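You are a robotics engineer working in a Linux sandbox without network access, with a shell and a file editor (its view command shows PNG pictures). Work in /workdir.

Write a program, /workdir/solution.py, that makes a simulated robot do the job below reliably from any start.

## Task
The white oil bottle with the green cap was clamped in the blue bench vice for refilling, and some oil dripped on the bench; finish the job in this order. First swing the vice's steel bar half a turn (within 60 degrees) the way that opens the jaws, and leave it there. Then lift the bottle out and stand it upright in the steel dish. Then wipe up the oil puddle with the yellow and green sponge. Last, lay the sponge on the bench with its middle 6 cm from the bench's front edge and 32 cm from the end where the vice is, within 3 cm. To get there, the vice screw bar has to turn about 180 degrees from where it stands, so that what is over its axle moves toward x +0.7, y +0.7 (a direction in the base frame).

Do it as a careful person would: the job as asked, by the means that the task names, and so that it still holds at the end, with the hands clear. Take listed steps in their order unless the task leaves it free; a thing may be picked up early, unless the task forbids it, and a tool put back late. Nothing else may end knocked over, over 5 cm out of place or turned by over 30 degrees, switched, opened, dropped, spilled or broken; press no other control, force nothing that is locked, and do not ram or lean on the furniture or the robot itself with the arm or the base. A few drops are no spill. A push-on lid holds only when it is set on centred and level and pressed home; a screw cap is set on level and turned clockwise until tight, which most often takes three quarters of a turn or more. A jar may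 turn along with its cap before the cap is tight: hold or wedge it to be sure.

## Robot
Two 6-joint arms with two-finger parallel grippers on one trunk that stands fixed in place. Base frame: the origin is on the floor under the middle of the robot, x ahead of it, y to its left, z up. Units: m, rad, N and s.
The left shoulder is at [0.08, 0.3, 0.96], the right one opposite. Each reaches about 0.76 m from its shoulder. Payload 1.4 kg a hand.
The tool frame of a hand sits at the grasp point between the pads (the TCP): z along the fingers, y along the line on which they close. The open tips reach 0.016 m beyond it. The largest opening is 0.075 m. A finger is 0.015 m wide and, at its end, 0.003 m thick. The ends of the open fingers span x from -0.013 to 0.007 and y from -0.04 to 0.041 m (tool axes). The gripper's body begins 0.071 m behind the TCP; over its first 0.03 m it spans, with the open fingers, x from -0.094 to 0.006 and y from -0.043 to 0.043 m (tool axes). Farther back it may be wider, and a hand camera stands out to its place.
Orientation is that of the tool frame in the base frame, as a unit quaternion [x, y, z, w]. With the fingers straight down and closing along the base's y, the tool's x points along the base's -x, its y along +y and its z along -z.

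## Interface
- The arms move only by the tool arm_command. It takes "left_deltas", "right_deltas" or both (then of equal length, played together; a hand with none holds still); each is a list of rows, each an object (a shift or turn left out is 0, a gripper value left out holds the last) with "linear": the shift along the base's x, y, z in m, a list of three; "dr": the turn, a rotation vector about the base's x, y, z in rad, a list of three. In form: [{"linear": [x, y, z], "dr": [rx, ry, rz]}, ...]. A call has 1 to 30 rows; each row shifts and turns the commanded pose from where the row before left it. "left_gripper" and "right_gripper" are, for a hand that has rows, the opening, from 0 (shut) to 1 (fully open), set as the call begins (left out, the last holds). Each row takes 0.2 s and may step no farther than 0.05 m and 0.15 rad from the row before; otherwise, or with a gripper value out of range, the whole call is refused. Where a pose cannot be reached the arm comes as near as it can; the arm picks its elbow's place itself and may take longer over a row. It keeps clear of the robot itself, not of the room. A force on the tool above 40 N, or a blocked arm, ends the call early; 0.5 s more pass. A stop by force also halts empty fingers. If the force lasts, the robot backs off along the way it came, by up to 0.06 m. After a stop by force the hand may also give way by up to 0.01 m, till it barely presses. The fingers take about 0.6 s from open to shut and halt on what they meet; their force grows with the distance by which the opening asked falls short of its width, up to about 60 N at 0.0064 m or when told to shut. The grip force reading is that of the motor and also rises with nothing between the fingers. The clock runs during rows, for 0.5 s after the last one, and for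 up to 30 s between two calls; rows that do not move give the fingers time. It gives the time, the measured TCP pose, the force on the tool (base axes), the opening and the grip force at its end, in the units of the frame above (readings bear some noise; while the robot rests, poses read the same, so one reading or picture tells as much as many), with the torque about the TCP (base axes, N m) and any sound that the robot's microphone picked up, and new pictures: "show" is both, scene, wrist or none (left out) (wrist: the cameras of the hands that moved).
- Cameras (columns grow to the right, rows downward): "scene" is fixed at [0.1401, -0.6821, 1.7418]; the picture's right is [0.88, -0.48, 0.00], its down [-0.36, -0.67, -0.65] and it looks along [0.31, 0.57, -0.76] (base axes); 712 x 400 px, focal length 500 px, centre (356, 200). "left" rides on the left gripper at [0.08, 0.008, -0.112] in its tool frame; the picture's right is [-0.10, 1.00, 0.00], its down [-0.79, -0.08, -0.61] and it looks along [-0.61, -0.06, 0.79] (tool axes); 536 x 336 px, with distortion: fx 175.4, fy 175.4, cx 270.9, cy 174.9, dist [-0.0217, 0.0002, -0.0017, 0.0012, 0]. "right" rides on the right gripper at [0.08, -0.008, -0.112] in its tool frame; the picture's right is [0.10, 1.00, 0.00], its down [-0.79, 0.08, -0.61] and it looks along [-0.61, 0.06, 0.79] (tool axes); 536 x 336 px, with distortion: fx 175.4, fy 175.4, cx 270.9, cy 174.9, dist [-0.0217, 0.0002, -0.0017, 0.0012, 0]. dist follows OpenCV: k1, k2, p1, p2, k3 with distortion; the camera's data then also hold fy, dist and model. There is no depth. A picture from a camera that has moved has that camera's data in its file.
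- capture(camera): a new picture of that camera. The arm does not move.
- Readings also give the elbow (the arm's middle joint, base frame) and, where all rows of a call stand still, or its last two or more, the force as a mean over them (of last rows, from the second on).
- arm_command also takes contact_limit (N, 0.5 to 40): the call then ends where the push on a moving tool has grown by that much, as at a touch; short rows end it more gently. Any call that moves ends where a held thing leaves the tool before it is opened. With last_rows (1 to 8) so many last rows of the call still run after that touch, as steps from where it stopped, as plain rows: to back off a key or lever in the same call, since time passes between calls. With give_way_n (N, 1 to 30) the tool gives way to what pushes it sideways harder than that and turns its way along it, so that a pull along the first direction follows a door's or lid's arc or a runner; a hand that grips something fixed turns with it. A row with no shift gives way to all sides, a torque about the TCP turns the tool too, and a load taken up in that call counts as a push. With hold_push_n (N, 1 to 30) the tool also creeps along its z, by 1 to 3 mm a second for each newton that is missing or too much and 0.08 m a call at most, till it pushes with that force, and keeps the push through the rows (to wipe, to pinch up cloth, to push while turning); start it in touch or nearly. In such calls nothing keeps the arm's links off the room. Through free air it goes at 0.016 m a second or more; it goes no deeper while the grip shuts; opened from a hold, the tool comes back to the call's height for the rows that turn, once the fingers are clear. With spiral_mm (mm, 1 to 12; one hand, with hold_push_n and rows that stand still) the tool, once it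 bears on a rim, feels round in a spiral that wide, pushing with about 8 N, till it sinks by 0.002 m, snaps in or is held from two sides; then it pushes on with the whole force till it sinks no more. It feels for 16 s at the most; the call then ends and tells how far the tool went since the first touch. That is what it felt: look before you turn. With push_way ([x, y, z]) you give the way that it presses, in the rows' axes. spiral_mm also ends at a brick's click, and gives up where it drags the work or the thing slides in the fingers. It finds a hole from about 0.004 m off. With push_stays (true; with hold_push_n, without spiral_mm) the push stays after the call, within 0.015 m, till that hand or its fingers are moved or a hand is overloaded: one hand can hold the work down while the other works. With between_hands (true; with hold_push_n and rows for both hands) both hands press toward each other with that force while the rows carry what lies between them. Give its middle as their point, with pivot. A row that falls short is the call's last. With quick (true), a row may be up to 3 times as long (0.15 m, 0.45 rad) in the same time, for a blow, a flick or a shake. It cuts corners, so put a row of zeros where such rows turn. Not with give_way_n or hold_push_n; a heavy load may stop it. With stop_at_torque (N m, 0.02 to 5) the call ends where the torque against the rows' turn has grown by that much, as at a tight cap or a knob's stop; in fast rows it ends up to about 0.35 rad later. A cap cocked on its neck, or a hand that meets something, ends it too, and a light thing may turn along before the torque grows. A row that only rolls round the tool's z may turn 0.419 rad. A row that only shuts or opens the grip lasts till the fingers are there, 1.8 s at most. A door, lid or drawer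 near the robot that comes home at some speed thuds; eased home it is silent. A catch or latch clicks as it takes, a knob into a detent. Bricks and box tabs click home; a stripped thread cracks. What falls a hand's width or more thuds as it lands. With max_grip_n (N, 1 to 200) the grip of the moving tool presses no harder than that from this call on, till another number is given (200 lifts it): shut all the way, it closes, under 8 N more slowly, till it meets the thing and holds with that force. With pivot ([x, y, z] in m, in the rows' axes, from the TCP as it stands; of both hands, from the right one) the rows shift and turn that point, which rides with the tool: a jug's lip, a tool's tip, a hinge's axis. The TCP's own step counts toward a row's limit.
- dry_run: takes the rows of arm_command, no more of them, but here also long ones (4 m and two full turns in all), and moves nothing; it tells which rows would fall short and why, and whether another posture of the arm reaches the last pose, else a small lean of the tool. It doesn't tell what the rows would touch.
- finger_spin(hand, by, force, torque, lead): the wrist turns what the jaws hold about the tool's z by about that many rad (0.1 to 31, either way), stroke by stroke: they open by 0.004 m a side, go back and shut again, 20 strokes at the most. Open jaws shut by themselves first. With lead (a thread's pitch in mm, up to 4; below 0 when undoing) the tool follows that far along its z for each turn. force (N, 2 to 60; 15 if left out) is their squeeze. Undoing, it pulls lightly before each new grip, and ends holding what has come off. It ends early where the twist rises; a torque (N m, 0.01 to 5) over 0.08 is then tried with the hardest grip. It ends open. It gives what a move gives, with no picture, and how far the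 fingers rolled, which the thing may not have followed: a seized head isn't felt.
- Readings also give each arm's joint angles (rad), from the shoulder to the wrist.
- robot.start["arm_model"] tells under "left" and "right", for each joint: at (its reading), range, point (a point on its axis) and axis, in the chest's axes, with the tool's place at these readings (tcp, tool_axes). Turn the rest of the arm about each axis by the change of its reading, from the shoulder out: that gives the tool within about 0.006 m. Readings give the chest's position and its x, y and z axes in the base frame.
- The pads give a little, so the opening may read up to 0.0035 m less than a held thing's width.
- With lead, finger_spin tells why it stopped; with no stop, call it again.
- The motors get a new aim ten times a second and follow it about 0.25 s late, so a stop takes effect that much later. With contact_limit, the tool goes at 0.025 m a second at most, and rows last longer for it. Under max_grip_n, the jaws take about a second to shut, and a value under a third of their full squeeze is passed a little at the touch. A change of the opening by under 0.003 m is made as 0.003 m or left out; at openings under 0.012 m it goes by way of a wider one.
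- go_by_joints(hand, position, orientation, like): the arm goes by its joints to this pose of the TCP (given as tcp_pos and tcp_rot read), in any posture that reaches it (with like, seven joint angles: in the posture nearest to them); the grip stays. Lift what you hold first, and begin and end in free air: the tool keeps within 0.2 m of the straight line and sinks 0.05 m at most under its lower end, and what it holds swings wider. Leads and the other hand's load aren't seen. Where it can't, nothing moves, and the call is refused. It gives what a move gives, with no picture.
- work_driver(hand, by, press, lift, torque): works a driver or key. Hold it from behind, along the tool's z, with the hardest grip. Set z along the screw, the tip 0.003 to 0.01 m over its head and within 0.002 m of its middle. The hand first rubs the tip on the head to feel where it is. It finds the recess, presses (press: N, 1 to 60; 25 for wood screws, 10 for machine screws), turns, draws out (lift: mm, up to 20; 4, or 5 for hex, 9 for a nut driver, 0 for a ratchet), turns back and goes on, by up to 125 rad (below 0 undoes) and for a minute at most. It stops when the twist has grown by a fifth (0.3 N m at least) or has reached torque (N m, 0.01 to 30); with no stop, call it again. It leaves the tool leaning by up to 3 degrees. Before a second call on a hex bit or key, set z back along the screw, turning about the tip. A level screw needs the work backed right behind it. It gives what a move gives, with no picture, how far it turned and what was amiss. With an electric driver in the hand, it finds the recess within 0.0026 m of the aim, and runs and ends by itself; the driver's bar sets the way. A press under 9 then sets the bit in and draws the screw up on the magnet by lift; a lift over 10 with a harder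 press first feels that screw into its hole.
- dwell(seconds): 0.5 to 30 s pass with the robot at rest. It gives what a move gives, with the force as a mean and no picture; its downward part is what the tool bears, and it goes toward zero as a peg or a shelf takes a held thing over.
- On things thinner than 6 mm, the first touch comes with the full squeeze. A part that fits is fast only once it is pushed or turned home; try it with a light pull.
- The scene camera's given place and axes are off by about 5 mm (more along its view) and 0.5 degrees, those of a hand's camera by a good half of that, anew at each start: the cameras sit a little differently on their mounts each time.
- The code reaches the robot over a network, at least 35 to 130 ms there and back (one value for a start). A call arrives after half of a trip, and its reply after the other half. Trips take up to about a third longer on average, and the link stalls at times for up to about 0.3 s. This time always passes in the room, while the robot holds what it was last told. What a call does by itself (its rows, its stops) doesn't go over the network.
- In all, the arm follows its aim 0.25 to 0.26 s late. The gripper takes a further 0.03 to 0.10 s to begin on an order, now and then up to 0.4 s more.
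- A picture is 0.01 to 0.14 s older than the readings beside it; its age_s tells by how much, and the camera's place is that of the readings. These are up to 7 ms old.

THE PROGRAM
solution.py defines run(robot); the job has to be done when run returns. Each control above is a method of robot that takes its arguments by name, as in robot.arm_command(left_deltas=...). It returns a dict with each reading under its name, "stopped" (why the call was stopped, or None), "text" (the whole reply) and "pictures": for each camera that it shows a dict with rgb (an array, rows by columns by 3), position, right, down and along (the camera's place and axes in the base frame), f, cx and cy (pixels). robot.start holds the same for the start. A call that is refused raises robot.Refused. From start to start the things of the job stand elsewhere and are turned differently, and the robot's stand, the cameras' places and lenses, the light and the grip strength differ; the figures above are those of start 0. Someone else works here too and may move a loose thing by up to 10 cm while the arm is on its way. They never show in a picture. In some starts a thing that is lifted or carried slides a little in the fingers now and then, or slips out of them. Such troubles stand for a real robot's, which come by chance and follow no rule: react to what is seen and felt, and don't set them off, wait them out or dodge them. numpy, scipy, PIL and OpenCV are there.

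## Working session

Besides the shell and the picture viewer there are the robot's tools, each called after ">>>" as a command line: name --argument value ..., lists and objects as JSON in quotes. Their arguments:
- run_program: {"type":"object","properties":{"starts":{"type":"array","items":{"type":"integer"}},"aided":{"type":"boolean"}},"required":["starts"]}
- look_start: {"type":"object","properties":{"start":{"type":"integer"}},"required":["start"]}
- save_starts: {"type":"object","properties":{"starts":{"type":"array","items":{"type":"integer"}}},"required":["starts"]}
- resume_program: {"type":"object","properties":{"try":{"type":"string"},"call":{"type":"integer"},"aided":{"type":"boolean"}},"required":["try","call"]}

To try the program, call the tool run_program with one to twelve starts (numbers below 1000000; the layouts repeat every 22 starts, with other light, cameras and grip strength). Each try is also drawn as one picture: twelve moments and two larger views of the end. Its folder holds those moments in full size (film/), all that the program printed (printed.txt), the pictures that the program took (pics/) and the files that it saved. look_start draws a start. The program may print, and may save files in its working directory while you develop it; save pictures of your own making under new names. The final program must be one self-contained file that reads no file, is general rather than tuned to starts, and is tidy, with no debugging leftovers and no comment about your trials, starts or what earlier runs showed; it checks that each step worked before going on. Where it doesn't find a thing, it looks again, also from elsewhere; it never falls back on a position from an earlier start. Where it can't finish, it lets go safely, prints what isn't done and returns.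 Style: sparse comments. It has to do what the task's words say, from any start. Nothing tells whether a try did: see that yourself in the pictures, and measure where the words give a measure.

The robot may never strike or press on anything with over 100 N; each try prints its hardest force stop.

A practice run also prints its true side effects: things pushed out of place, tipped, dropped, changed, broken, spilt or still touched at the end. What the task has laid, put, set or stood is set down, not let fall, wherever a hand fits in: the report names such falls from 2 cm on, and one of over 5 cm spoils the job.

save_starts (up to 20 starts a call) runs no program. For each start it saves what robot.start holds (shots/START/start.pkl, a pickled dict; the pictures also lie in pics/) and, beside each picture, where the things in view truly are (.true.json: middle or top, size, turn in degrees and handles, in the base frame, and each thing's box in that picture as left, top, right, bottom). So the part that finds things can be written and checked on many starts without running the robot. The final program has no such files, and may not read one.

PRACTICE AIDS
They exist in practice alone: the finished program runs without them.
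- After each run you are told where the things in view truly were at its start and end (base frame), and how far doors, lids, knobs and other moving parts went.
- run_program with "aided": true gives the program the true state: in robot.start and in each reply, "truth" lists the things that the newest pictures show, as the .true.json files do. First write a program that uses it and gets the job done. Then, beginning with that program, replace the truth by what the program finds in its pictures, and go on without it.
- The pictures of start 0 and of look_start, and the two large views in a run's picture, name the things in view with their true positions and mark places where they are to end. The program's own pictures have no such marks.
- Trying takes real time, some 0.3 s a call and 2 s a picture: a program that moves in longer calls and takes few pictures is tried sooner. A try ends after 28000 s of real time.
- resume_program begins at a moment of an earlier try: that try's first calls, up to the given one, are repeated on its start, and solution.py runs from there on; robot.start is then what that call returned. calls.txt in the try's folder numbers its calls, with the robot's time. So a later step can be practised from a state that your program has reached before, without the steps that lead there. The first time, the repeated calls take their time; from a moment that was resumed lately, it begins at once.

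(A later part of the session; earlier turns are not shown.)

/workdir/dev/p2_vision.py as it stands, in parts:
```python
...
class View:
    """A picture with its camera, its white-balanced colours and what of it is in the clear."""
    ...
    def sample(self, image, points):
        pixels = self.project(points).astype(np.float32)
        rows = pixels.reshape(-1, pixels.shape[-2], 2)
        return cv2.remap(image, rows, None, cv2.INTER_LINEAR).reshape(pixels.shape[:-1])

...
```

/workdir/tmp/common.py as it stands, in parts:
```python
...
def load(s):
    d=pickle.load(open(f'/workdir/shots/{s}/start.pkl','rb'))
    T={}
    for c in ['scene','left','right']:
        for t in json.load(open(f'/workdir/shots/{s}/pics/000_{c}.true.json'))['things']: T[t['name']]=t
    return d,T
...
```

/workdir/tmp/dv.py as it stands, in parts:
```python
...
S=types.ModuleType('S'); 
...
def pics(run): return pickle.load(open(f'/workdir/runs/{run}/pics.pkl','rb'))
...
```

```bash
cd /workdir && sed -n 1,420p dev/p4_job.py
```

```text
# ---------------------------------------------------------------- the job

OIL_CELL = 0.003


class Job:
    """Places are kept as the scene camera sees them; `offset` takes them to where a hand finds them."""

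    def __init__(self, robot):
        self.robot = robot
        self.arms = [Arm(robot, name) for name in ("left", "right")]
        self.first_view = View(robot.start["pictures"]["scene"])
        self.bench = self.end = self.dish = self.cap = self.sponge = None
        self.front = 0.0
        self.offset = np.zeros(3)
        self.holder = self.hold_pitch = None

    # ------------------------------------------------------------ getting about

    def hand_bench(self):
        return self.bench.shifted(self.offset)

    def room(self, skip=None):
        things = {}
        if self.dish is not None:
            things["dish"] = self.dish + self.offset, DISH_RADIUS, DISH_RIM
        if self.cap is not None:
            things["bottle"] = self.cap + self.offset, BOTTLE_RADIUS, self.cap[2] - BENCH_Z + 0.01
        if self.sponge is not None:
            things["sponge"] = self.sponge.origin + self.offset, 0.045, SPONGE[2]
        things.pop(skip, None)
        return Room(self.hand_bench(), things.values())

    def travel(self, arm, position, axes):
        for _ in range(3):
            if arm.follow(self.room().route(arm, position, axes), pace=0.025 if arm.load else 0.04):
                return
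        raise Failed("the %s arm was stopped on its way" % arm.name)

    def rest_poses(self, arm):
        pitch = self.hold_pitch if arm.load else np.radians(50)
        headings = np.sign(arm.base[1]) * np.radians([15, 40, 65, 90, -10])
        return [(arm.base + (0.15 + 0.19 * np.cos(pitch)) * level(h) + 0.14 * UP, attitude(h, pitch))
                for h in headings]

    def rest(self, arm, sights=None):
        """Draw the arm back to where it hides the least of these points from the scene camera."""
        if sights is None:
            sights = bench_grid(self.bench, 0.03, 0.04, x=(-0.08, 0.55), y=(-0.04, 0.3)).reshape(-1, 3)

        def hidden(pose):
            view = self.first_view.without(arm.outline(pose), margin=8)
            return 1 - view.sample(view.clear, sights).mean()

        poses = self.rest_poses(arm)
        best = int(np.argmin([hidden(pose) + 0.004 * i for i, pose in enumerate(poses)]))
        if np.linalg.norm(poses[best][0] - arm.position) > 0.03:
            self.travel(arm, *poses[best])

    # ------------------------------------------------------------ looking

    def unmask(self, view):
        return view.without([body for arm in self.arms for body in arm.outline()])

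    def scene(self):
        picture = self.robot.capture(camera="scene")["pictures"]["scene"]
        keep('scene', picture, self)  #DEV
        return self.unmask(View(picture))

    def lookout(self, spot):
        """An arm and a pose from which its camera looks down on this spot of the bench."""
        spot = spot + self.offset
        arms = sorted(self.arms, key=lambda arm: (bool(arm.load), np.linalg.norm(arm.base - spot)))
        for arm in arms:
            if arm.load and self.cap is None:
                continue
            for distance, pitch in itertools.product((0.26, 0.32), np.radians([75, 65, 55, 48])):
                heading = arm.heading_to(spot)
                ray = attitude(heading, pitch - np.radians(6 if arm.load else 18))[:, 2]
                axes = attitude(heading, pitch)
                position = spot - distance * ray - axes @ CAMERA
                if arm.reaches([position], axes) and self.room().clearance(arm, [(position, axes)])[0] > 0.03:
                    return arm, position, axes
        return None

    def views(self, near=None):
        """Views of the work, each from somewhere else: the scene camera's first, then the hands'."""
        yield self.scene()
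        places = [arm.position for arm in self.arms]
        for arm in self.arms:
            self.rest(arm)
        if any(np.linalg.norm(arm.position - place) > 0.02 for arm, place in zip(self.arms, places)):
            yield self.scene()
        spots = list(self.bench.world([(0.2, 0.1, 0), (0.4, 0.15, 0), (0.05, 0.05, 0), (0.55, 0.15, 0)]))
        for spot in spots if near is None else [np.r_[near[:2], BENCH_Z]] + spots:
            plan = self.lookout(spot)
            if plan is not None:
                arm = plan[0]
                self.travel(*plan)
                view = arm.look().shifted(-self.offset)
                self.rest(arm)
                yield view

    def find(self, what, finder, near=None):
        for view in self.views(near):
            found = finder(view)
            if found is not None:
                return found
        raise Failed("%s was not found" % what)

    def locate_dish(self):
        bottle = [] if self.cap is None else [points + self.cap for points, _ in BOTTLE]
        self.dish = self.find("the dish", lambda view: find_dish(view.without(bottle), self.bench), self.dish)
        note('dish', self.dish, 'err', 1000 * (self.dish + self.offset - truth('steel parts dish', 'centre') + 0.021 * UP))  #DEV

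    def locate_bottle(self, near):
        self.cap = self.find("the standing bottle", lambda view: find_bottle(view, self.bench, self.dish), near)
        note('bottle', self.cap, 'err', 1000 * (self.cap + self.offset - truth('silicone oil bottle', 'centre') - 0.057 * UP), truth('silicone oil bottle', 'tilt'))  #DEV

    def locate_sponge(self, near):
        self.sponge = self.find("the sponge", lambda view: find_sponge(view, self.bench), near)
        note('sponge', self.sponge.origin, 'err', 1000 * (self.sponge.origin + self.offset - truth('sponge', 'centre') + 0.016 * UP))  #DEV

    # ------------------------------------------------------------ finding the work

    def survey(self):
        self.bench = find_vice(self.unmask(self.first_view))
        for arm in self.arms:
            arm.grip(0)
        if self.bench is None:
            self.search_vice()
        self.cap = self.bench.world(CLAMPED_CAP)
        for arm in self.arms:
            self.rest(arm)
        view = self.scene()
        self.bench = find_vice(view) or self.bench
        self.bench, self.front = find_front_edge(view, self.bench) or (self.bench, self.front)
        self.cap = self.bench.world(CLAMPED_CAP)
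        self.dish, self.sponge = find_dish(view, self.bench), find_sponge(view, self.bench)
        note('survey', self.bench.origin, np.degrees(self.bench.yaw), 'front', self.front, 'dish', self.dish, 'sponge', self.sponge and self.sponge.origin)  #DEV

    def search_vice(self):
        for arm in self.arms:
            inward = -0.04 * level(arm.heading_to(arm.position))
            arm.follow([(arm.position + inward + UP * h, arm.axes) for h in (0, 0.12)])
        for poses in zip(*map(self.rest_poses, self.arms)):
            for arm, pose in zip(self.arms, poses):
                arm.follow([pose])
            for look in [self.scene] + [arm.look for arm in self.arms]:
                self.bench = find_vice(look())
                if self.bench is not None:
                    return
        raise Failed("the vice was not found")

    # ------------------------------------------------------------ the vice's bar

    def peg_point(self, angle, back=-0.005):
        """Where the shut fingers stand to push the bar, or `back` from there."""
        return self.hand_bench().world(HUB + (0.056 * np.cos(angle), -back, 0.056 * np.sin(angle)))

    def plan_bar(self):
        inward = self.bench.yaw + np.pi / 2
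        points = [self.peg_point(a, back) for a in np.radians(np.arange(10, 261, 25))
                  for back in (-0.012, 0.05)]
        leans = sorted(itertools.product(range(-40, 41, 10), range(15, 56, 5)),
                       key=lambda lean: abs(lean[0]) + abs(lean[1] - 28))
        for swing, pitch in leans:
            axes = attitude(inward + np.radians(swing), np.radians(pitch))
            for arm in self.arms:
                if arm.reaches(points, axes):
                    note('bar plan', arm.name, swing, pitch)  #DEV
                    return arm, axes
        raise Failed("the vice's bar is out of reach")

    def bar_lookouts(self, arm):
        hub, inward = self.hand_bench().world(HUB), self.bench.yaw + np.pi / 2
        for swing in (0, -15, 15, -30, 30):
            heading = inward + np.radians(swing)
            for back, pitch in itertools.product((0.075, 0.05), (35, 45, 25)):
                axes = attitude(heading, np.radians(pitch))
                position = hub - back * level(heading) + (0.12 - 0.001 * pitch) * UP
                if arm.reaches([position], axes):
                    yield position, axes
                    break

    def see_bar(self, arm):
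        """Place the vice from the hand's camera and give the bar's angle."""
        def fit_vice(angle=None):
            parts = vice_parts(bench, view.position, angle)
            return Fit(view, parts, arm.position, [0.02] * 3, [0.05] * 3, capture=0.035)

        for pose in self.bar_lookouts(arm):
            self.travel(arm, *pose)
            view, bench = arm.look(), self.hand_bench()
            angle = find_bar(view, bench, fit_vice())
            fit = fit_vice(angle)
            note('vice fit', fit.shift * 1000, np.degrees(arm.axes.T @ fit.turn), fit.overlap, fit.seen, 'score', find_bar.score.max())  #DEV
            if angle is None or fit.overlap < 0.65 or np.linalg.norm(fit.shift) > 0.06:
                continue
            self.offset = self.offset + fit.shift
            if self.end is None:
                self.end = find_bench_end(view, bench, fit)
            note('bar angle', np.degrees(angle), 'end', self.end, 'hub err', 1000 * (self.hand_bench().world(HUB) - truth('vice screw bar', 'centre')), 'TRUE', truth('vice screw bar', 'now') - 2880)  #DEV
            if self.end is not None:
                return angle
        raise Failed("the vice's bar and the bench's end were not found")

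    def push_bar(self, arm, axes, start, stop):
        """Push the end of the bar that is at angle `start` round to `stop`; gives how far it seemed to get."""
        ahead, stride = np.radians(13), np.radians(13)
        entry = start - np.radians(38)
        self.travel(arm, self.peg_point(entry, back=0.05), axes)
        if not arm.settle(self.peg_point(entry), axes, 0.004):
            arm.move(self.peg_point(entry, back=0.05), axes)
            return start
        angle = entry
        for _ in range(30):
            if angle > stop - ahead - np.radians(3) or np.linalg.norm(arm.lead()) > 0.08:
                break
            target = self.peg_point(min(angle + stride, stop - ahead + np.radians(3)))
            if not arm.nudge(target - arm.position, axes, pace=0.007):
                break
            x, _, z = self.hand_bench().local(arm.position) - HUB
            angle += wrap(np.arctan2(z, x) - angle)
            note('      . peg', round(np.degrees(angle)), round(1000 * np.hypot(x, z)), round(1000 * _), 'lead', (1000 * arm.lead()).round(), truth('vice screw bar', 'now') - 2880)  #DEV
        note('pushed', np.degrees(start), np.degrees(stop), np.degrees(angle + ahead), 'lead', 1000 * arm.lead())  #DEV
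        arm.follow([(arm.position, arm.axes), (self.peg_point(angle - ahead), axes),
                    (self.peg_point(angle - ahead, back=0.05), axes)], pace=0.012)
        return max(angle + ahead, start)

    def open_vice(self):
        """Anticlockwise as seen from the front, with pushes over the top and down the far side."""
        arm, axes = self.plan_bar()
        lowest, highest = np.radians([50, 252])
        angle, turned = self.see_bar(arm), 0.0
        for _ in range(6):
            if turned > np.radians(160):
                break
            start = (angle - lowest) % np.pi + lowest
            stop = min(start + np.pi - turned, highest)
            felt = self.push_bar(arm, axes, start, stop)
            angle = self.see_bar(arm)
            turned += felt - start + wrap(angle - felt, np.pi)
            note('turned', np.degrees(turned))  #DEV
        self.rest(arm)
        if not np.radians(130) < turned < np.radians(230):
            raise Failed("the bar has turned by %.0f degrees" % np.degrees(turned))

    # ------------------------------------------------------------ the bottle

    def way_up(self, arm, cap, axes, shelter):
        """Shifts that lift the bottle, drawing it along the jaws only as far as the reach demands."""
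        slot = self.bench.axes[:, 0] * np.sign(self.bench.axes[:, 0] @ (arm.base - cap))
        way = []
        for rise in np.linspace(0, shelter + 0.025, 4)[1:]:
            shifts = [rise * UP + slide * slot for slide in np.arange(0, 0.07, 0.005)]
            way += [shift for shift in shifts if arm.reaches([cap + shift], axes)][:1]
        return way if len(way) == 3 else None

    def plan_bottle(self, cap):
        """The arm, its tool's axes for the grasp, and the way up."""
        dish = self.dish + self.offset + (DISH_FLOOR + CAP_HEIGHT) * UP
        shelter = JAW_TOP + CAP_HEIGHT - CLAMPED_CAP[2] if in_jaws(self.bench, self.cap) else DISH_RIM
        room, plans = self.room(skip="bottle"), []
        for arm, pitch, swing in itertools.product(self.arms, range(20, -3, -2), (0, -20, 20)):
            axes = attitude(arm.heading_to(cap) + np.radians(swing), np.radians(pitch))
            there = attitude(arm.heading_to(dish), np.radians(pitch))
            if not (arm.reaches([cap], axes) and arm.reaches([dish, dish + 0.06 * UP], there)):
                continue
            way = self.way_up(arm, cap, axes, shelter)
            if way is not None:
                clearance = room.clearance(arm, [(cap - back * axes[:, 2], axes) for back in (0, 0.04, 0.08)]).min()
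                cost = (600 * flat_distance(way[-1], 0) + 2000 * max(0.015 - clearance, 0) + 0.2 * abs(swing)
                        + 3 * max(5 - pitch, 0) - 0.3 * pitch)
                plans.append((cost, arm, axes, way))
        if not plans:
            raise Failed("no arm reaches both the bottle and the dish")
        return min(plans, key=lambda plan: plan[0])[1:]

    def see_cap(self, arm, cap):
        view = arm.look()
        fit = Fit(view, bottle_parts(cap, view.position), arm.position, [0.015] * 3, (0.03, 0.03, 0.005), 0.03)
        note('cap fit', fit.shift * 1000, np.degrees(arm.axes.T @ fit.turn), fit.overlap, fit.seen, 'err', 1000 * (cap + fit.shift - truth('lid', 'centre')))  #DEV
        return cap + fit.shift if fit.overlap > 0.5 and np.linalg.norm(fit.shift) < 0.04 else None

    def pick_bottle(self):
        """Take the bottle by its cap and lift it clear; False if the cap was missed."""
        cap = self.cap + self.offset
        arm, axes, way = self.plan_bottle(cap)
        self.holder, self.hold_pitch = arm, -np.arcsin(axes[2, 2])
        note('bottle plan', arm.name, np.degrees(self.hold_pitch), np.degrees(heading_of(axes[:, 2]) - arm.heading_to(cap)), np.array(way))  #DEV
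        self.travel(arm, cap - 0.08 * axes[:, 2] + 0.005 * UP, axes)
        arm.grip(1)
        for back, tolerance in ((0.035, 0.005), (0.0, 0.002)):
            cap = self.see_cap(arm, cap)
            if cap is None or not arm.settle(cap - back * axes[:, 2], axes, tolerance):
                return False
        arm.grip(0, force=35)
        note('gripped', arm.gap, arm.reply[arm.name + '_grip_force'])  #DEV
        if not 0.018 < arm.gap < 0.03:
            return False
        arm.load = [(arm.axes.T @ (-depth * UP), 0.026) for depth in (0.045, 0.07, 0.097)]
        self.cap = None
        for shift in way:
            if not arm.settle(cap + shift, axes, 0.007, pace=0.008):
                raise Failed("the bottle does not come free")
            note('lift', arm.gap, arm.reply[arm.name + '_grip_force'], truth('silicone oil bottle', 'centre'), truth('silicone oil bottle', 'tilt'))  #DEV
        return True

    def roomiest_attitude(self, arm, position, skip):
        """Axes for setting the load down there that keep the hand's camera off other things."""
        load, arm.load = arm.load, []
        room, options = self.room(skip), []
        for swing in (0, -15, 15, -30, 30, -45, 45):
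            axes = attitude(arm.heading_to(position) + np.radians(swing), self.hold_pitch)
            if swing == 0 or arm.reaches([position, position + 0.06 * UP], axes):
                options.append((min(room.clearance(arm, [(position, axes)])[0], 0.02) - 1e-4 * abs(swing), axes))
        arm.load = load
        return max(options, key=lambda option: option[0])[1]

    def stand_bottle(self):
        arm = self.holder
        for _ in range(5):
            dish = self.dish
            cap = dish + self.offset + (DISH_FLOOR + CAP_HEIGHT) * UP
            axes = self.roomiest_attitude(arm, cap, skip=None)
            self.travel(arm, cap + 0.06 * UP, axes)
            found = find_dish(self.scene(), self.bench)
            note('over dish', arm.gap, arm.reply[arm.name + '_grip_force'], found, truth('steel parts dish', 'centre'), truth('silicone oil bottle', 'centre'), truth('silicone oil bottle', 'tilt'))  #DEV
            if found is not None and flat_distance(found, dish) > 0.015:
                self.locate_dish()
                continue
            excess = arm.touch_down(cap[2], axes) - cap[2]
            note('touch', excess, arm.lead())  #DEV
            if excess < 0.018:
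                self.cap = arm.position - self.offset
                arm.release()
                return
            arm.move(arm.position + 0.05 * UP, axes)
            self.rest(arm, [dish])
            self.locate_dish()
        raise Failed("the bottle could not be set down in the dish")

    def move_bottle(self):
        self.locate_dish()
        for _ in range(6):
            try:
                if self.pick_bottle():
                    self.stand_bottle()
                else:
                    self.holder.release()
            except Slipped:
                self.cap = self.holder.position - self.offset
                self.holder.release()
            self.rest(self.holder)
            self.locate_bottle(self.cap)
            self.locate_dish()
            if flat_distance(self.cap, self.dish) < DISH_RADIUS - BOTTLE_RADIUS - 0.012:
                return
        raise Failed("the bottle does not stand in the dish")

    # ------------------------------------------------------------ the sponge

    def plan_sponge(self, sponge, far_places):
        """The arm, tool axes and way in of a grasp with which these places can be reached too."""
        grasp, room, plans = sponge.origin + SPONGE_GRASP * UP, self.room(skip="sponge"), []
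        for arm, pitch in itertools.product(self.arms, range(76, 29, -2)):
            if not all(arm.reaches([place, place + 0.07 * UP], attitude(arm.heading_to(place), np.radians(pitch)))
                       for place in far_places):
                continue
            for flip, skew, steep in itertools.product((0, 180), (0, -10, 10), (False, True)):
                heading = sponge.yaw + np.radians(flip + skew)
                axes = attitude(heading, np.radians(pitch))
                way = 0.05 * UP if steep else -0.07 * axes[:, 2]
                way_in = [grasp + share * way for share in (0, 0.6, 1)]
                if arm.reaches(way_in + [grasp + 0.04 * UP], axes):
                    clearance = room.clearance(arm, [(point, axes) for point in way_in]).min()
                    cost = (abs(pitch - 56) + 3000 * max(0.01 - clearance, 0) + 3 * abs(skew) + 10 * steep
                            + 8 * abs(wrap(heading - arm.heading_to(grasp))))
                    plans.append((cost, arm, axes, way))
        if not plans:
            raise Failed("no arm reaches both the sponge and where it is needed")
        return min(plans, key=lambda plan: plan[0])[1:]

    def see_sponge(self, arm, sponge):
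        fit = Fit(arm.look(), placed(SPONGE_SHAPE, sponge), arm.position, (0.02, 0.02, 0.008), (0.05, 0.05, 0.1), 0.025)
        note('sponge fit', fit.shift * 1000, np.degrees(arm.axes.T @ fit.turn), fit.overlap, fit.seen, 'err', 1000 * (sponge.origin + fit.shift - truth('sponge', 'centre') + 0.016 * UP))  #DEV
        if fit.overlap > 0.7 and np.linalg.norm(fit.shift) < 0.03 and abs(fit.turn[2]) < 0.2:
            return sponge.shifted(fit.shift)
        return None

    def grasp_sponge(self, far_places):
        sponge = self.sponge.shifted(self.offset)
        arm, axes, way = self.plan_sponge(sponge, far_places)
        self.holder, self.hold_pitch = arm, -np.arcsin(axes[2, 2])
        note('sponge plan', arm.name, np.degrees(self.hold_pitch), np.degrees(wrap(heading_of(axes[:, 2]) - arm.heading_to(sponge.origin))))  #DEV
        self.travel(arm, sponge.origin + SPONGE_GRASP * UP + way, axes)
        arm.grip(1)
        for share, tolerance in ((0.6, 0.004), (0.0, 0.002)):
            sponge = self.see_sponge(arm, sponge)
            if sponge is None or not arm.settle(sponge.origin + SPONGE_GRASP * UP + share * way, axes, tolerance):
                return False
        arm.grip(0, force=15)
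        note('gripped', arm.gap, arm.reply[arm.name + '_grip_force'])  #DEV
        if arm.gap < 0.015:
            return False
        along = level(heading_of(axes[:, 2]))
        arm.load = [(arm.axes.T @ (along * x - 0.003 * UP), 0.027) for x in (-0.025, 0.025)]
        self.sponge = None
        arm.move(arm.position + 0.04 * UP, axes)
        return True

    def pick_sponge(self, far_places):
        for _ in range(4):
            if self.holder.load:
                return
            self.locate_sponge(self.sponge and self.sponge.origin)
            if not self.grasp_sponge([place + self.offset for place in far_places]):
```

```bash
cd /workdir && sed -n '421,$p' dev/p4_job.py
```

```text
                self.holder.release()
                self.rest(self.holder)
        if not self.holder.load:
            raise Failed("the sponge could not be taken")

    def recover_sponge(self):
        arm = self.holder
        self.sponge = Frame(np.r_[(arm.position - self.offset)[:2], BENCH_Z])
        arm.release()
        self.rest(arm)

    def clear_of_things(self, place, heading):
        """The nearest place at which the sponge stays on the bench and off the dish and the vice."""
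        rim = Frame((0, 0, 0), heading).world(
            [(x, y, 0) for x in np.linspace(-0.046, 0.046, 7) for y in (-0.031, 0, 0.031)])
        shifts = np.array([(x, y, 0) for x, y in itertools.product(np.arange(-0.1, 0.101, 0.002), repeat=2)])
        options = place + shifts[np.linalg.norm(shifts, axis=1).argsort()]
        points = options[:, None] + rim
        local = self.bench.local(points)
        free = ((flat_distance(points, self.dish).min(axis=1) > DISH_RADIUS + 0.008)
                & ((np.abs(local[..., 0]) > 0.09) | (local[..., 1] > 0.126)).all(axis=1)
                & (self.bench.local(options)[:, 1] > self.front + 0.025))
        return options[free.argmax()]

    # ------------------------------------------------------------ the oil

    def locate_oil(self, wiped=None):
        """The bench's points with oil on them: the puddle, or what is left round the wiped points."""
        grid = bench_grid(self.bench, 0, OIL_CELL, x=(-0.1, 0.6), y=(self.front + 0.006, 0.36))
        local = self.bench.local(grid)
        bare = (flat_distance(grid, self.dish) > DISH_RADIUS + 0.015) & (np.abs(local[..., 0]) > 0.1)
        bodies = ([points for points, _ in placed(VICE, self.bench)] + [DISH + self.dish]
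                  + [points + self.cap for points, _ in BOTTLE])
        known, oil, seen = (np.zeros(grid.shape[:2], bool) for _ in range(3))
        near = None
        if wiped is not None:
            near = wiped.mean(axis=0)
            known = flat_distance(grid[:, :, None], wiped[::4]).min(axis=2) < 0.006
        for view in self.views(near):
            found, in_sight = find_oil(view.without(bodies), grid, OIL_CELL)
            oil, seen = oil | found, seen | in_sight
            puddle = largest_patch(oil, 4) if wiped is None else oil & widened(known, 10)
            around = widened(puddle | known, 4) & bare
            note('oil view', found.sum(), puddle.sum(), around.sum(), (around & ~seen).sum())  #DEV
            if around.sum() * OIL_CELL ** 2 > 0.002 and seen[around].mean() > 0.9:
                break
        return grid[puddle]

    def strokes(self, oil, heading):
        """Places for the sponge's middle that sweep it sideways, to and fro, over the oil."""
        frame = Frame(oil.mean(axis=0), heading)
        (x0, y0, _), (x1, y1, _) = frame.local(oil).min(axis=0), frame.local(oil).max(axis=0)
        first, last = min(x0 + 0.028, (x0 + x1) / 2), max(x1 - 0.028, (x0 + x1) / 2)
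        lanes = np.linspace(last, first, max(2, int((last - first) / 0.035) + 2))
        ends = [y1 + 0.01, y0 - 0.01]
        places = []
        for x in lanes:
            places += [self.clear_of_things(frame.world((x, y, 0)), heading) for y in ends]
            ends.reverse()
        return places

    def sweep(self, oil):
        arm = self.holder
        heading = arm.heading_to(oil.mean(axis=0))
        axes = attitude(heading, self.hold_pitch)
        places = [place + self.offset + SPONGE_GRASP * UP for place in self.strokes(oil, heading)]
        self.travel(arm, places[0] + 0.04 * UP, axes)
        arm.settle(places[0] + 0.008 * UP, axes, 0.005)
        for place in places:
            for _ in range(3):
                arm.nudge(np.r_[(place - arm.position)[:2], -0.026 - arm.lead()[2]], axes, pace=0.008)
                note('   wipe', (1000 * (arm.position - place)).round(), arm.gap, truth('sponge', 'centre'))  #DEV
                if flat_distance(place, arm.position) < 0.006:
                    break
        arm.follow([(arm.position, arm.axes), (arm.position + 0.05 * UP, axes)], pace=0.015)

    def wipe(self):
        puddle = oil = self.locate_oil()
        if not len(puddle):
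            raise Failed("the oil was not found")
        note('oil', len(oil), self.bench.local(oil).min(axis=0), self.bench.local(oil).max(axis=0))  #DEV
        far_places = self.strokes(puddle, self.holder.heading_to(puddle.mean(axis=0))) + [self.goal()]
        for _ in range(6):
            try:
                self.pick_sponge(far_places)
                self.sweep(oil)
                self.rest(self.holder, puddle)
                oil = self.locate_oil(puddle)
                note('oil left', len(oil))  #DEV
            except Slipped:
                self.recover_sponge()
            if not len(oil):
                return
        raise Failed("some oil is left")

    # ------------------------------------------------------------ laying down

    def goal(self):
        return self.bench.world((self.end + GOAL_FROM_END, self.front + GOAL_FROM_FRONT, 0))

    def set_down(self, place, height):
        """Set the load down on the bench with the TCP that high over it."""
        arm = self.holder
        position = place + self.offset + height * UP
        axes = attitude(arm.heading_to(position), self.hold_pitch)
        self.travel(arm, position + 0.04 * UP, axes)
        arm.settle(position + 0.02 * UP, axes, 0.004)
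        rest = arm.touch_down(position[2], axes, depth=0.012)
        note('touch', rest - position[2], arm.lead())  #DEV
        arm.release()

    def lay_sponge(self):
        aim = self.goal()
        for _ in range(5):
            try:
                self.pick_sponge([aim])
                self.set_down(aim, SPONGE_GRASP)
            except Slipped:
                self.recover_sponge()
                continue
            self.sponge = Frame(aim)
            self.rest(self.holder, [aim + SPONGE[2] * UP])
            self.locate_sponge(aim)
            miss = self.sponge.origin - self.goal()
            note('laid', 1000 * miss)  #DEV
            if np.linalg.norm(miss) < 0.016:
                return
            if np.linalg.norm(miss) < 0.04:
                aim = aim - 0.7 * miss
        raise Failed("the sponge is not at its place")

    def let_go(self):
        """Set down on the bench whatever is held, and draw the hands back."""
        if self.holder is not None and self.holder.load:
            if self.cap is None:
                self.set_down(self.clear_of_things(self.bench.world((0.15, 0.16, 0)), 0), CAP_HEIGHT)
            else:
                self.set_down(self.clear_of_things(self.goal(), 0), SPONGE_GRASP)
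        if self.bench is not None:
            for arm in self.arms:
                self.rest(arm)


def run(robot):
    robot = spy(robot)  #DEV
    job = Job(robot)
    steps = [("finding the work", job.survey), ("opening the vice", job.open_vice),
             ("standing the bottle in the dish", job.move_bottle),
             ("wiping up the oil", job.wipe), ("laying the sponge down", job.lay_sponge)]
    for index, (_, step) in enumerate(steps):
        try:
            step()
        except (Failed, robot.Refused) as failure:
            print("Stopped: %s. Not done: %s." % (failure, ", ".join(name for name, _ in steps[index:])))
            note('FAILED', failure)  #DEV
            break
    try:
        job.let_go()
    except (Failed, Slipped, robot.Refused):
        print("The hands could not be drawn back.")
    finish()  #DEV
```

```bash
cd /workdir && cat tmp/dv.py tmp/common.py tmp/t7.py tmp/lg.sh tmp/mont.py tmp/t_scene.py tmp/t4.py; ls runs tmp; nproc
```

```text
import sys,pickle,numpy as np,cv2,types
sys.path.insert(0,'/workdir')
src=''.join(open('/workdir/dev/'+f).read() for f in ['p1_head.py','p2_vision.py','p3_arm.py','p4_job.py'])
S=types.ModuleType('S'); 
S.__dict__.update(note=lambda *a:None,trace=lambda *a:None,keep=lambda *a:None,truth=lambda *a:np.nan)
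exec(compile(src,'S','exec'),S.__dict__)
np.set_printoptions(precision=3,suppress=True,linewidth=200)
def pics(run): return pickle.load(open(f'/workdir/runs/{run}/pics.pkl','rb'))
def handview(rec):
    cam,tag,p,st,T=rec
    pos,axes,gap,load=st['arms'][cam]
    v=S.View(p)
    fingers=[(S.FINGER+(0,gap/2,0))*(1,side,1) for side in (-1,1)]
    return v.without([pos+q@axes.T for q in fingers+[S.PALM]]),pos,axes
def draw(rec,view,parts,app=lambda x:x,k=3,im=None,col=None):
    if im is None: im=cv2.resize(rec[2]['rgb'][:,:,::-1],None,fx=k,fy=k,interpolation=cv2.INTER_CUBIC)
    for pts,c in parts:
        px=(view.project(app(pts))+0.5)*k-0.5
        cv2.polylines(im,[cv2.convexHull(np.round(px).astype(np.int32))],True,col or {'blue':(255,255,0),'green':(0,255,0),'yellow':(0,255,255),None:(0,0,255)}[c],1)
    return im
import pickle, json, numpy as np, cv2
def load(s):
    d=pickle.load(open(f'/workdir/shots/{s}/start.pkl','rb'))
    T={}
    for c in ['scene','left','right']:
        for t in json.load(open(f'/workdir/shots/{s}/pics/000_{c}.true.json'))['things']: T[t['name']]=t
    return d,T
def bench(T):
    b=T['vice screw bar']; v=-np.array(b['axis'],float); v/=np.linalg.norm(v)
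    u=np.cross(v,[0,0,1.])
    c=np.array(b['centre'],float)
    o=c-0.13*u+0.12*v; o[2]=0.88
    return o,np.array([u,v,[0,0,1.]]).T
def proj(p,P):
    P=np.atleast_2d(P)-p['position']
    z=P@p['along']; x=P@p['right']/z; y=P@p['down']/z
    if 'dist' in p:
        k1,k2,p1,p2,k3=p['dist']; r=x*x+y*y; s=1+k1*r+k2*r*r+k3*r**3
        x,y=x*s+2*p1*x*y+p2*(r+2*x*x), y*s+p1*(r+2*y*y)+2*p2*x*y
    return np.c_[p['cx']+p['f']*x,p['cy']+p.get('fy',p['f'])*y]
from dv import *
from common import load
from scipy.spatial.transform import Rotation
def rect(p,pos,axes):
    v=S.View(p)
    ys,zs=np.meshgrid(np.arange(-0.07,0.0701,0.0005),np.arange(-0.03,0.03,0.0005))
    g=pos+np.dstack([0*ys,ys,zs])@axes.T
    im=v.sample(v.light,g)
    im=np.clip((im-2.8)*100,0,255).astype(np.uint8); im=cv2.cvtColor(im,cv2.COLOR_GRAY2BGR)
    for y in (-0.0375,0.0375): im[::3,int(round((y+0.07)/0.0005))]=(0,0,255)
    im[int(0.046/0.0005),::3]=(0,0,255)
    return im
ims=[]
for s in range(0,10):
    d,T=load(s)
    for h in ('left','right'):
        ims.append(rect(d['pictures'][h],np.array(d[h+'_tcp_pos']),Rotation.from_quat(d[h+'_tcp_rot']).as_matrix()))
for r,idx in (('008_start19',(5,6,13,14)),):
    P=pics(r)
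    for i in idx:
        pos,axes,gap,_=P[i][3]['arms'][P[i][0]]; ims.append(rect(P[i][2],pos,axes))
im=np.vstack([np.hstack(ims[i:i+4]) for i in range(0,24,4)])
cv2.imwrite('v.png',cv2.resize(im,None,fx=1.3,fy=1.3))
for d in "$@"; do echo "== $d"; grep -v '      \.' /workdir/runs/$d/log.txt | grep -v -E 'route .* clear 0\.(0[2-9]|[1-9])|   wipe|NEWKEYS' | sed 's/  */ /g; s/\[ /[/g'; done
import sys,pickle,numpy as np,cv2
d=sys.argv[1]; P=pickle.load(open(d+'/pics.pkl','rb'))
sel=[int(a) for a in sys.argv[2:]] or [i for i,p in enumerate(P) if p[0]!='scene']
ims=[]
for i in sel:
    cam,tag,p=P[i][:3]; im=p['rgb'][:,:,::-1].copy()
    if cam!='scene': im=im[::-1,::-1].copy()
    im=cv2.resize(im,(712,446),interpolation=cv2.INTER_CUBIC)
    cv2.putText(im,f'{i} {tag}',(5,25),0,0.7,(0,255,255),2); ims.append(im)
if len(ims)%2: ims.append(ims[0]*0)
cv2.imwrite('/workdir/tmp/v.png',np.vstack([np.hstack(ims[i:i+2]) for i in range(0,len(ims),2)]))
import sys,time; sys.path.insert(0,'tmp')
from common import load,bench as tb
exec(open('dev/p1_head.py').read()+open('dev/p2_vision.py').read())
import glob
for s in sorted(int(x.split('/')[1]) for x in glob.glob('shots/*')):
    if len(sys.argv)>1 and s<int(sys.argv[1]): continue
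    d,T=load(s); o,B=tb(T); true=Frame(o+0.13*B[:,0],heading_of(B[:,0]))
    t=time.process_time(); v=View(d['pictures']['scene']); f=find_vice(v)
    if f is None: print(s,'NO VICE'); continue
    t1=time.process_time()-t
    ov=fit_upright(v,vice_parts(f,v.position),f)[1]
    e=f.origin-true.origin
    di=find_dish(v,f); sp=find_sponge(v,f)
    oil,bare=find_oil(v.without([p for p,c in vice_parts(f,v.position)]+([DISH+di] if di is not None else [])),f)
    co=np.array(T['sponge']['corners']); ee=max([co[1]-co[0],co[2]-co[1]],key=lambda x:np.linalg.norm(x[:2]))
    L=f.local(oil)
    print(s,'vice',(1000*e[:2]).round(),round(np.degrees(wrap(f.yaw-true.yaw)),1),round(float(ov),2),'dish',None if di is None else (1000*(di-T['steel parts dish']['centre']-e)[:2]).round(),
      'sponge',None if sp is None else ((1000*(sp.origin-T['sponge']['centre']-e)[:2]).round().tolist(),round(np.degrees(wrap(sp.yaw-heading_of(ee),np.pi)))),'oil',len(oil),(L.min(0)[:2].round(3),L.max(0)[:2].round(3)) if len(L) else None,round(t1,1),round(time.process_time()-t,1))
from dv import *
from common import load,bench as tb
import time
class R: pass
for s in range(22):
    d,T=load(s); o,B=tb(T); true=S.Frame(o+0.13*B[:,0],S.heading_of(B[:,0]))
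    r=R(); r.start=d; job=S.Job(r); job.bench=true; job.end=-0.13
    cap=np.array(T['silicone oil bottle']['centre'])+0.057*S.UP; dish=np.array(T['steel parts dish']['centre']); dish[2]=0.88
    co=np.array(T['sponge']['corners']); ee=max([co[1]-co[0],co[2]-co[1]],key=lambda x:np.linalg.norm(x[:2]))
    sp=S.Frame(np.r_[T['sponge']['centre'][:2],0.88],S.heading_of(ee))
    job.cap=cap; job.dish=dish; job.sponge=sp
    t=time.process_time()
    arm,axes,way=job.plan_bottle(cap); pitch=-np.degrees(np.arcsin(axes[2,2])); job.holder=arm; job.hold_pitch=np.radians(pitch)
    t=time.process_time()-t
    job.cap=None
    c=dish+0.133*S.UP
    ra=job.roomiest_attitude(arm,c,None)
    cl=job.room().clearance(arm,[(c,ra)])
    arm.load=[1]; rp=[arm.reaches([p],a) for p,a in job.rest_poses(arm)]; arm.load=[]
    job.cap=c
    oil=true.world([(x,y,0) for x in np.linspace(0.14,0.23,9) for y in np.linspace(0.03,0.108,9) if np.hypot(x-0.185,y-0.069)<0.046])
    far=job.strokes(oil,arm.heading_to(oil.mean(0)))+[job.goal()]
    a2,ax2,w2=job.plan_sponge(sp,far)
    lo=job.lookout(oil.mean(0))
    print(s,arm.name,round(pitch),round(np.degrees(S.heading_of(axes[:,2])-arm.heading_to(cap))),'slide',[round(float(S.flat_distance(w,0)),3) for w in way],'dish swing',round(np.degrees(S.heading_of(ra[:,2])-arm.heading_to(c))),cl,all(rp),
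      '| sponge',a2.name,round(-np.degrees(np.arcsin(ax2[2,2]))),round(np.degrees(S.wrap(S.heading_of(ax2[:,2])-a2.heading_to(sp.origin)))),w2,"| look",lo and (lo[0].name,round(-np.degrees(np.arcsin(lo[2][2,2])))),round(t,1))
runs:
002_start1
004_start0
005_start0
006_start0
007_start0
008_start0
008_start11
008_start19
008_start2
009_start19
010_start19

tmp:
cols.py
common.py
dv.py
grip.py
ik.py
lg.sh
log.txt
m0.png
m1.png
m2.png
m3.png
mont.py
pnp.py
summ.py
t1.py
t2.py
t3.py
t4.py
t5.py
t6.py
t7.py
t_scene.py
tri.py
v.png
vfit.py
z.png
zoom.py
2
```

```bash
cd /workdir && sh tmp/lg.sh 008_start0 008_start11 008_start19
```

```text
== 008_start0
[5 11] survey [0.672 -0.01 0.88 ] -135.140 front -0.002 dish [0.585 -0.338 0.88 ] sponge [0.431 -0.392 0.88 ]
[5 11] bar plan left 0 30
[7 15] vice fit [-4. 9.1 5.4] [0.1 4.3 3.8] 0.874 0.917 score 0.945
[7 15] bar angle 177.000 end -0.121 hub err [-3.9 6.7 5.4] TRUE 0.000
[7 15] route left 7 clear 0.019
[21 31] pushed 177.000 252.000 258.625 lead [-17.9 -0.2 -27.1]
[24 36] vice fit [2.7 -1.7 -3.3] [0.4 2.5 4.6] 0.876 0.906 score 0.917
[24 36] bar angle 73.500 end -0.121 hub err [-0.2 4. 2.1] TRUE 73.300
[24 36] turned 76.500
[40 55] pushed 73.500 177.000 175.830 lead [-2. 11.5 -23.7]
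[43 59] vice fit [-1.4 3.8 -1.9] [1. 2.1 4.4] 0.898 0.955 score 0.988
[43 59] bar angle 165.000 end -0.121 hub err [-0.6 6.8 0.2] TRUE 166.000
[43 59] turned 168.000
[45 63] dish [0.585 -0.338 0.88 ] err [-4.4 5.1 0.2]
[45 63] bottle plan right 10.000 0.000 [[0. 0. 0.029]
 [0. 0. 0.059]
 [0. 0. 0.088]]
[48 71] cap fit [15.6 1.6 1.6] [-0.7 2.6 4.1] 0.829 1.000 err [12.3 3.7 1.7]
[50 73] cap fit [-2.9 -0.6 -2.8] [-0.5 -0.2 3.7] 0.855 1.000 err [9.5 3.1 -1.1]
[52 77] gripped 0.022 33.400
[54 80] lift 0.022 33.000 [0.654 0.013 1.025] 1
[55 81] lift 0.022 33.100 [0.656 0.014 1.067] 1
[56 82] lift 0.022 32.900 [0.657 0.015 1.091] 0
[58 89] over dish 0.022 33.800 [0.585 -0.338 0.88 ] [0.587 -0.332 0.901] [0.565 -0.325 1.014] 1
[66 98] touch -0.002 [-0.004 0.001 -0.017]
[71 106] find_bottle [0.565 -0.332 1.013] 0.668
[71 106] bottle [0.565 -0.332 1.013] err [-3.5 6.4 1.2] 0
[72 106] dish [0.585 -0.338 0.88 ] err [-4.4 5.1 0.2]
[73 106] oil view 513 513 953 45
[73 106] oil 513 [0.14 0.031 0. ] [0.23 0.103 0. ]
[74 106] sponge [0.431 -0.392 0.88 ] err [-5.1 4.5 0.2]
[74 106] sponge plan right 56.000 -21.689
[77 112] sponge fit [14.1 -2.2 -2.1] [3. 3.1 3.4] 0.903 1.000 err [9. 2.3 -2. ]
[79 113] sponge fit [-3.2 -2.4 -1.6] [1.7 2.7 3.6] 0.890 1.000 err [5.8 -0.1 -3.6]
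[82 120] gripped 0.036 9.200
[98 150] oil view 0 0 1086 65
[98 150] oil left 0
[108 165] touch -0.006 [-0.009 -0.001 -0.017]
[113 172] sponge [0.567 -0.186 0.88 ] err [-4.9 6.6 0.2]
[113 172] laid [-5.4 6.1 -0. ]
== 008_start11
[5 11] survey [0.743 -0.012 0.88 ] -135.185 front -0.001 dish [0.657 -0.338 0.88 ] sponge [0.503 -0.315 0.88 ]
[5 11] bar plan left 0 25
[7 15] vice fit [2. 9.4 -4.9] [1.7 6.3 -0.6] 0.898 0.983 score 0.941
[7 15] bar angle 177.000 end -0.123 hub err [2.3 5.3 -4.9] TRUE 0.000
[7 15] route left 10 clear 0.019
[19 31] pushed 177.000 252.000 249.855 lead [-16.5 -0.9 -24.4]
[22 36] vice fit [1.741 -0.956 -1.027] [2. 5.4 -0.7] 0.872 0.905 score 0.829
[22 36] bar angle 63.000 end -0.123 hub err [4. 3.3 -5.9] TRUE 63.800
[22 36] turned 66.000
[39 57] pushed 63.000 177.000 176.585 lead [-5.5 9.2 -30.7]
[42 62] vice fit [-1.9 3.8 -3.1] [2.4 4.7 -0.3] 0.893 0.980 score 0.986
[42 62] bar angle 165.000 end -0.123 hub err [3.1 6.1 -9. ] TRUE 166.500
[42 62] turned 168.000
[44 66] dish [0.657 -0.338 0.88 ] err [1.2 6.6 -9. ]
[44 66] bottle plan right 4.000 0.000 [[-0.007 -0.007 0.029]
 [-0.018 -0.018 0.059]
 [-0.028 -0.028 0.088]]
[47 73] cap fit [31.1 13.3 22.1] [-0. -4. -0.8] 0.583 1.000 err [31.6 14.6 13.1]
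[52 82] find_bottle [0.728 0.012 1.061] 0.729
[52 82] bottle [0.728 0.012 1.061] err [2.6 8.3 -9. ] 0
[53 82] dish [0.657 -0.338 0.88 ] err [1.2 6.6 -9. ]
[53 82] bottle plan right 2.000 0.000 [[-0.007 -0.007 0.029]
 [-0.014 -0.014 0.059]
 [-0.025 -0.025 0.088]]
[56 88] cap fit [39.4 11.9 24.9] [-0.2 -4.8 -0.7] 0.462 1.000 err [42. 20.2 15.9]
[61 97] find_bottle [0.728 0.012 1.061] 0.728
[61 97] bottle [0.728 0.012 1.061] err [2.7 8.2 -9. ] 0
[62 97] dish [0.657 -0.338 0.88 ] err [1.2 6.6 -9. ]
[62 97] bottle plan right 2.000 -0.000 [[-0.007 -0.007 0.029]
 [-0.014 -0.014 0.059]
 [-0.025 -0.025 0.088]]
[65 103] cap fit [35.4 10.3 25.3] [0.1 -4.3 -1.3] 0.466 1.000 err [38.1 18.5 16.3]
[70 111] find_bottle [0.728 0.012 1.061] 0.726
[70 111] bottle [0.728 0.012 1.061] err [2.5 8.2 -9. ] 0
[71 111] dish [0.657 -0.338 0.88 ] err [1.2 6.6 -9. ]
[71 111] bottle plan right 2.000 0.000 [[-0.007 -0.007 0.029]
 [-0.014 -0.014 0.059]
 [-0.025 -0.025 0.088]]
[74 118] cap fit [41.7 12.9 25.3] [-0.2 -4.7 -0.6] 0.456 1.000 err [44.2 21. 16.3]
[79 126] find_bottle [0.728 0.012 1.061] 0.725
[79 126] bottle [0.728 0.012 1.061] err [2.6 8.2 -9. ] 0
[80 126] dish [0.657 -0.338 0.88 ] err [1.2 6.6 -9. ]
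[80 126] bottle plan right 2.000 0.000 [[-0.007 -0.007 0.029]
 [-0.014 -0.014 0.059]
 [-0.025 -0.025 0.088]]
[83 132] cap fit [41. 12.8 27.2] [-0. -4. -1.3] 0.463 1.000 err [43.6 21. 18.3]
[88 141] find_bottle [0.728 0.012 1.061] 0.726
[88 141] bottle [0.728 0.012 1.061] err [2.6 8.3 -9. ] 0
[89 141] dish [0.657 -0.338 0.88 ] err [1.2 6.6 -9. ]
[89 141] bottle plan right 2.000 0.000 [[-0.007 -0.007 0.029]
 [-0.014 -0.014 0.059]
 [-0.025 -0.025 0.088]]
[92 147] cap fit [48. 16. 31.4] [-0.1 -2.8 -0.4] 0.428 1.000 err [50.7 24.3 22.5]
[97 156] find_bottle [0.728 0.012 1.061] 0.729
[97 156] bottle [0.728 0.012 1.061] err [2.7 8.2 -9. ] 0
[98 156] dish [0.657 -0.338 0.88 ] err [1.2 6.6 -9. ]
[98 156] FAILED the bottle does not stand in the dish
== 008_start19
[5 11] survey [0.434 0.518 0.88 ] -93.944 front -0.003 dish [0.609 0.218 0.88 ] sponge [0.46 0.196 0.88 ]
[5 11] bar plan left 0 30
[7 16] vice fit [-12.6 -3.9 9.1] [-3.2 4.2 1.2] 0.883 0.916 score 0.972
[7 16] bar angle 1.500 end -0.123 hub err [-8.9 2.2 9.1] TRUE 0.000
[18 30] pushed 181.500 252.000 252.214 lead [-10.9 -16.6 -15.1]
[21 35] vice fit [0.4 -3.1 -3.1] [-3.7 2.3 -0. ] 0.879 0.943 score 0.921
[21 35] bar angle 67.500 end -0.123 hub err [-7.4 -0.8 6. ] TRUE 67.700
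[21 35] turned 66.000
[36 53] pushed 67.500 181.500 180.509 lead [-5.7 -2. -15. ]
[39 57] vice fit [-2.8 1.5 -1.7] [-3.3 1.9 0.2] 0.894 0.956 score 0.996
[39 57] bar angle 168.000 end -0.123 hub err [-8.2 0.7 4.3] TRUE 169.300
[39 57] turned 166.500
[41 62] dish [0.609 0.218 0.88 ] err [-13.7 -10.3 4.3]
[41 62] bottle plan left 20.000 20.000 [[0. 0. 0.029]
 [0. 0. 0.059]
 [0. 0. 0.088]]
[44 68] cap fit [9. 18.9 1.7] [-1. 0.5 2.2] 0.859 1.000 err [1.5 8. 6. ]
[47 71] cap fit [-1.488 -0.354 -0.629] [-0.823 0.58 1.886] 0.886 1.000 err [0. 7.6 5.4]
[50 76] gripped 0.022 31.000
[52 78] lift 0.022 31.300 [0.402 0.523 1.028] 1
[53 79] lift 0.022 31.100 [0.402 0.524 1.059] 0
[54 81] lift 0.022 31.000 [0.397 0.523 1.089] 1
[57 89] over dish 0.022 31.400 [0.606 0.215 0.88 ] [0.608 0.223 0.901] [0.581 0.217 1.006] 2
[64 96] touch 0.004 [-0.003 0.002 -0.017]
[69 106] find_bottle [0.582 0.209 1.013] 0.614
[69 106] bottle [0.582 0.209 1.013] err [-15.4 -12. 5.3] 0
[70 106] dish [0.609 0.218 0.88 ] err [-13.7 -10.3 4.3]
[71 106] oil view 325 325 704 125
[74 118] oil view 493 595 1047 0
[74 118] oil 595 [0.122 0.057 0. ] [0.224 0.132 0. ]
[75 118] sponge [0.46 0.196 0.88 ] err [-17.1 -9. 4.3]
[75 118] sponge plan left 56.000 -51.647
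[79 129] sponge fit [24.2 11.1 -0.2] [3.8 1.2 2.9] 0.903 1.000 err [7.2 2.1 4. ]
[82 131] sponge fit [-2.1 -3.2 -2.6] [1.7 1.2 3.3] 0.897 1.000 err [5. -1.1 1.5]
[89 141] gripped 0.025 9.500
[90 142] route left 17 clear 0.010
[101 163] route left 12 clear 0.006
[103 168] oil view 0 0 1149 0
[103 168] oil left 0
[111 179] touch -0.005 [-0.004 0.001 -0.015]
[130 232] FAILED the sponge was not found
```

```bash
cd /workdir/tmp && cat > t8.py <<'E'
from dv import *
from common import load
from scipy.spatial.transform import Rotation
ys=np.arange(-0.07,0.0701,0.0005); zs=np.arange(-0.03,0.0121,0.001)
def est(p,pos,axes):
    v=S.View(p)
    Y,Z=np.meshgrid(ys,zs)
    g=pos+np.dstack([0*Y,Y,Z])@axes.T
    L=v.sample(v.light,g)
    G=np.tanh(np.gradient(L,axis=1)/0.05)
    sh=np.arange(-20,21)
    k=np.arange(64,116)
    c=140
    sc=np.array([-(G[:,c+s+k]*G[:,c+s-k]).mean() for s in sh])
    i=sc.argmax(); 
    o=sc.copy(); o[max(i-5,0):i+6]=-1
    return sh[i]*0.5,round(float(sc[i]),2),round(float(o.max()),2)
for s in range(0,40):
    d,T=load(s)
    print(s,[est(d['pictures'][h],np.array(d[h+'_tcp_pos']),Rotation.from_quat(d[h+'_tcp_rot']).as_matrix()) for h in ('left','right')])
for r in ('008_start19','008_start0','008_start2','008_start11'):
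    P=pics(r); out=[]
    for i,p in enumerate(P):
        if p[0]=='scene': continue
        pos,axes,gap,_=p[3]['arms'][p[0]]
        if gap>0.07: out.append((p[0][0],p[1].split()[0][4:],)+est(p[2],pos,axes))
    print(r,out)
E
python3 t8.py | sed 's/np.float64//g'
```

```text
0 [((0.0), 0.11, 0.04), ((1.5), 0.13, 0.04)]
1 [((-1.0), 0.14, 0.0), ((2.0), 0.06, 0.05)]
2 [((-2.0), 0.08, 0.01), ((0.5), 0.08, 0.02)]
3 [((-4.5), 0.08, 0.05), ((0.0), 0.14, 0.04)]
4 [((0.0), 0.14, 0.03), ((-2.0), 0.06, 0.01)]
5 [((-2.0), 0.06, 0.03), ((-1.5), 0.14, 0.05)]
6 [((0.5), 0.12, 0.01), ((0.5), 0.08, 0.05)]
7 [((3.0), 0.15, 0.05), ((0.5), 0.13, 0.05)]
8 [((-0.5), 0.09, 0.03), ((-4.0), 0.13, 0.04)]
9 [((-2.0), 0.11, 0.01), ((-1.0), 0.13, 0.06)]
10 [((-0.5), 0.09, 0.02), ((-3.0), 0.12, 0.06)]
11 [((2.0), 0.17, 0.09), ((-5.5), 0.05, 0.03)]
12 [((3.5), 0.15, 0.06), ((2.5), 0.08, 0.05)]
13 [((-2.0), 0.08, 0.03), ((1.5), 0.17, 0.05)]
14 [((-3.0), 0.12, 0.01), ((2.0), 0.06, 0.04)]
15 [((-2.0), 0.14, 0.04), ((-3.0), 0.13, 0.05)]
16 [((-5.0), 0.12, 0.03), ((-4.5), 0.12, 0.03)]
17 [((2.0), 0.09, 0.05), ((-1.0), 0.16, 0.03)]
18 [((1.5), 0.12, 0.05), ((-6.0), 0.04, 0.04)]
19 [((2.0), 0.06, 0.01), ((3.5), 0.12, 0.05)]
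20 [((-2.0), 0.06, 0.03), ((-5.0), 0.05, 0.05)]
21 [((-1.0), 0.1, 0.02), ((0.5), 0.13, 0.05)]
22 [((0.5), 0.08, 0.04), ((2.0), 0.16, 0.04)]
23 [((-1.0), 0.12, 0.02), ((0.5), 0.07, 0.06)]
24 [((0.5), 0.08, 0.02), ((1.0), 0.07, 0.03)]
25 [((0.0), 0.1, 0.02), ((-1.5), 0.15, 0.04)]
26 [((3.0), 0.13, 0.04), ((2.0), 0.07, 0.05)]
27 [((0.5), 0.06, 0.05), ((-0.5), 0.14, 0.06)]
28 [((-0.5), 0.11, 0.0), ((2.0), 0.06, 0.05)]
29 [((-0.5), 0.16, -0.01), ((-1.5), 0.14, 0.05)]
30 [((-4.5), 0.15, 0.0), ((-1.0), 0.15, 0.04)]
31 [((-1.0), 0.08, 0.03), ((-4.5), 0.13, 0.05)]
32 [((1.0), 0.07, 0.03), ((-1.0), 0.11, 0.04)]
33 [((-1.5), 0.11, 0.06), ((-1.5), 0.06, 0.03)]
34 [((-1.0), 0.11, 0.05), ((-1.5), 0.1, 0.04)]
35 [((-2.5), 0.09, 0.01), ((1.5), 0.12, 0.03)]
36 [((1.0), 0.07, 0.03), ((-1.5), 0.08, 0.07)]
37 [((-0.5), 0.12, 0.06), ((0.0), 0.16, 0.05)]
38 [((-1.5), 0.12, -0.01), ((-1.0), 0.09, 0.03)]
39 [((2.0), 0.15, 0.06), ((-2.0), 0.12, 0.05)]
008_start19 [('l', 'cap', (2.0), 0.22, 0.01), ('l', 'cap', (2.0), 0.22, 0.01), ('l', 's', (1.5), 0.13, 0.05), ('l', 'sponge', (1.5), 0.07, 0.02), ('l', 'sponge', (1.5), 0.15, 0.02), ('l', 's', (1.5), 0.11, 0.03), ('l', 's', (1.5), 0.14, 0.05), ('l', 's', (1.5), 0.15, 0.02)]
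008_start0 [('r', 'cap', (1.5), 0.24, 0.01), ('r', 'cap', (2.0), 0.24, 0.03), ('r', 'sponge', (3.0), 0.1, 0.05), ('r', 'sponge', (-1.0), 0.04, 0.04)]
008_start2 [('r', 'cap', (1.0), 0.26, -0.0), ('r', 'cap', (1.0), 0.25, -0.0), ('r', 'sponge', (1.0), 0.19, 0.01), ('r', 'sponge', (0.5), 0.18, 0.02)]
008_start11 [('r', 'cap', (-0.5), 0.26, -0.0), ('r', 'cap', (-0.5), 0.26, -0.01), ('r', 'cap', (-0.5), 0.26, -0.0), ('r', 'cap', (-0.5), 0.26, -0.0), ('r', 'cap', (-0.5), 0.26, -0.01), ('r', 'cap', (-0.5), 0.25, -0.01)]
```

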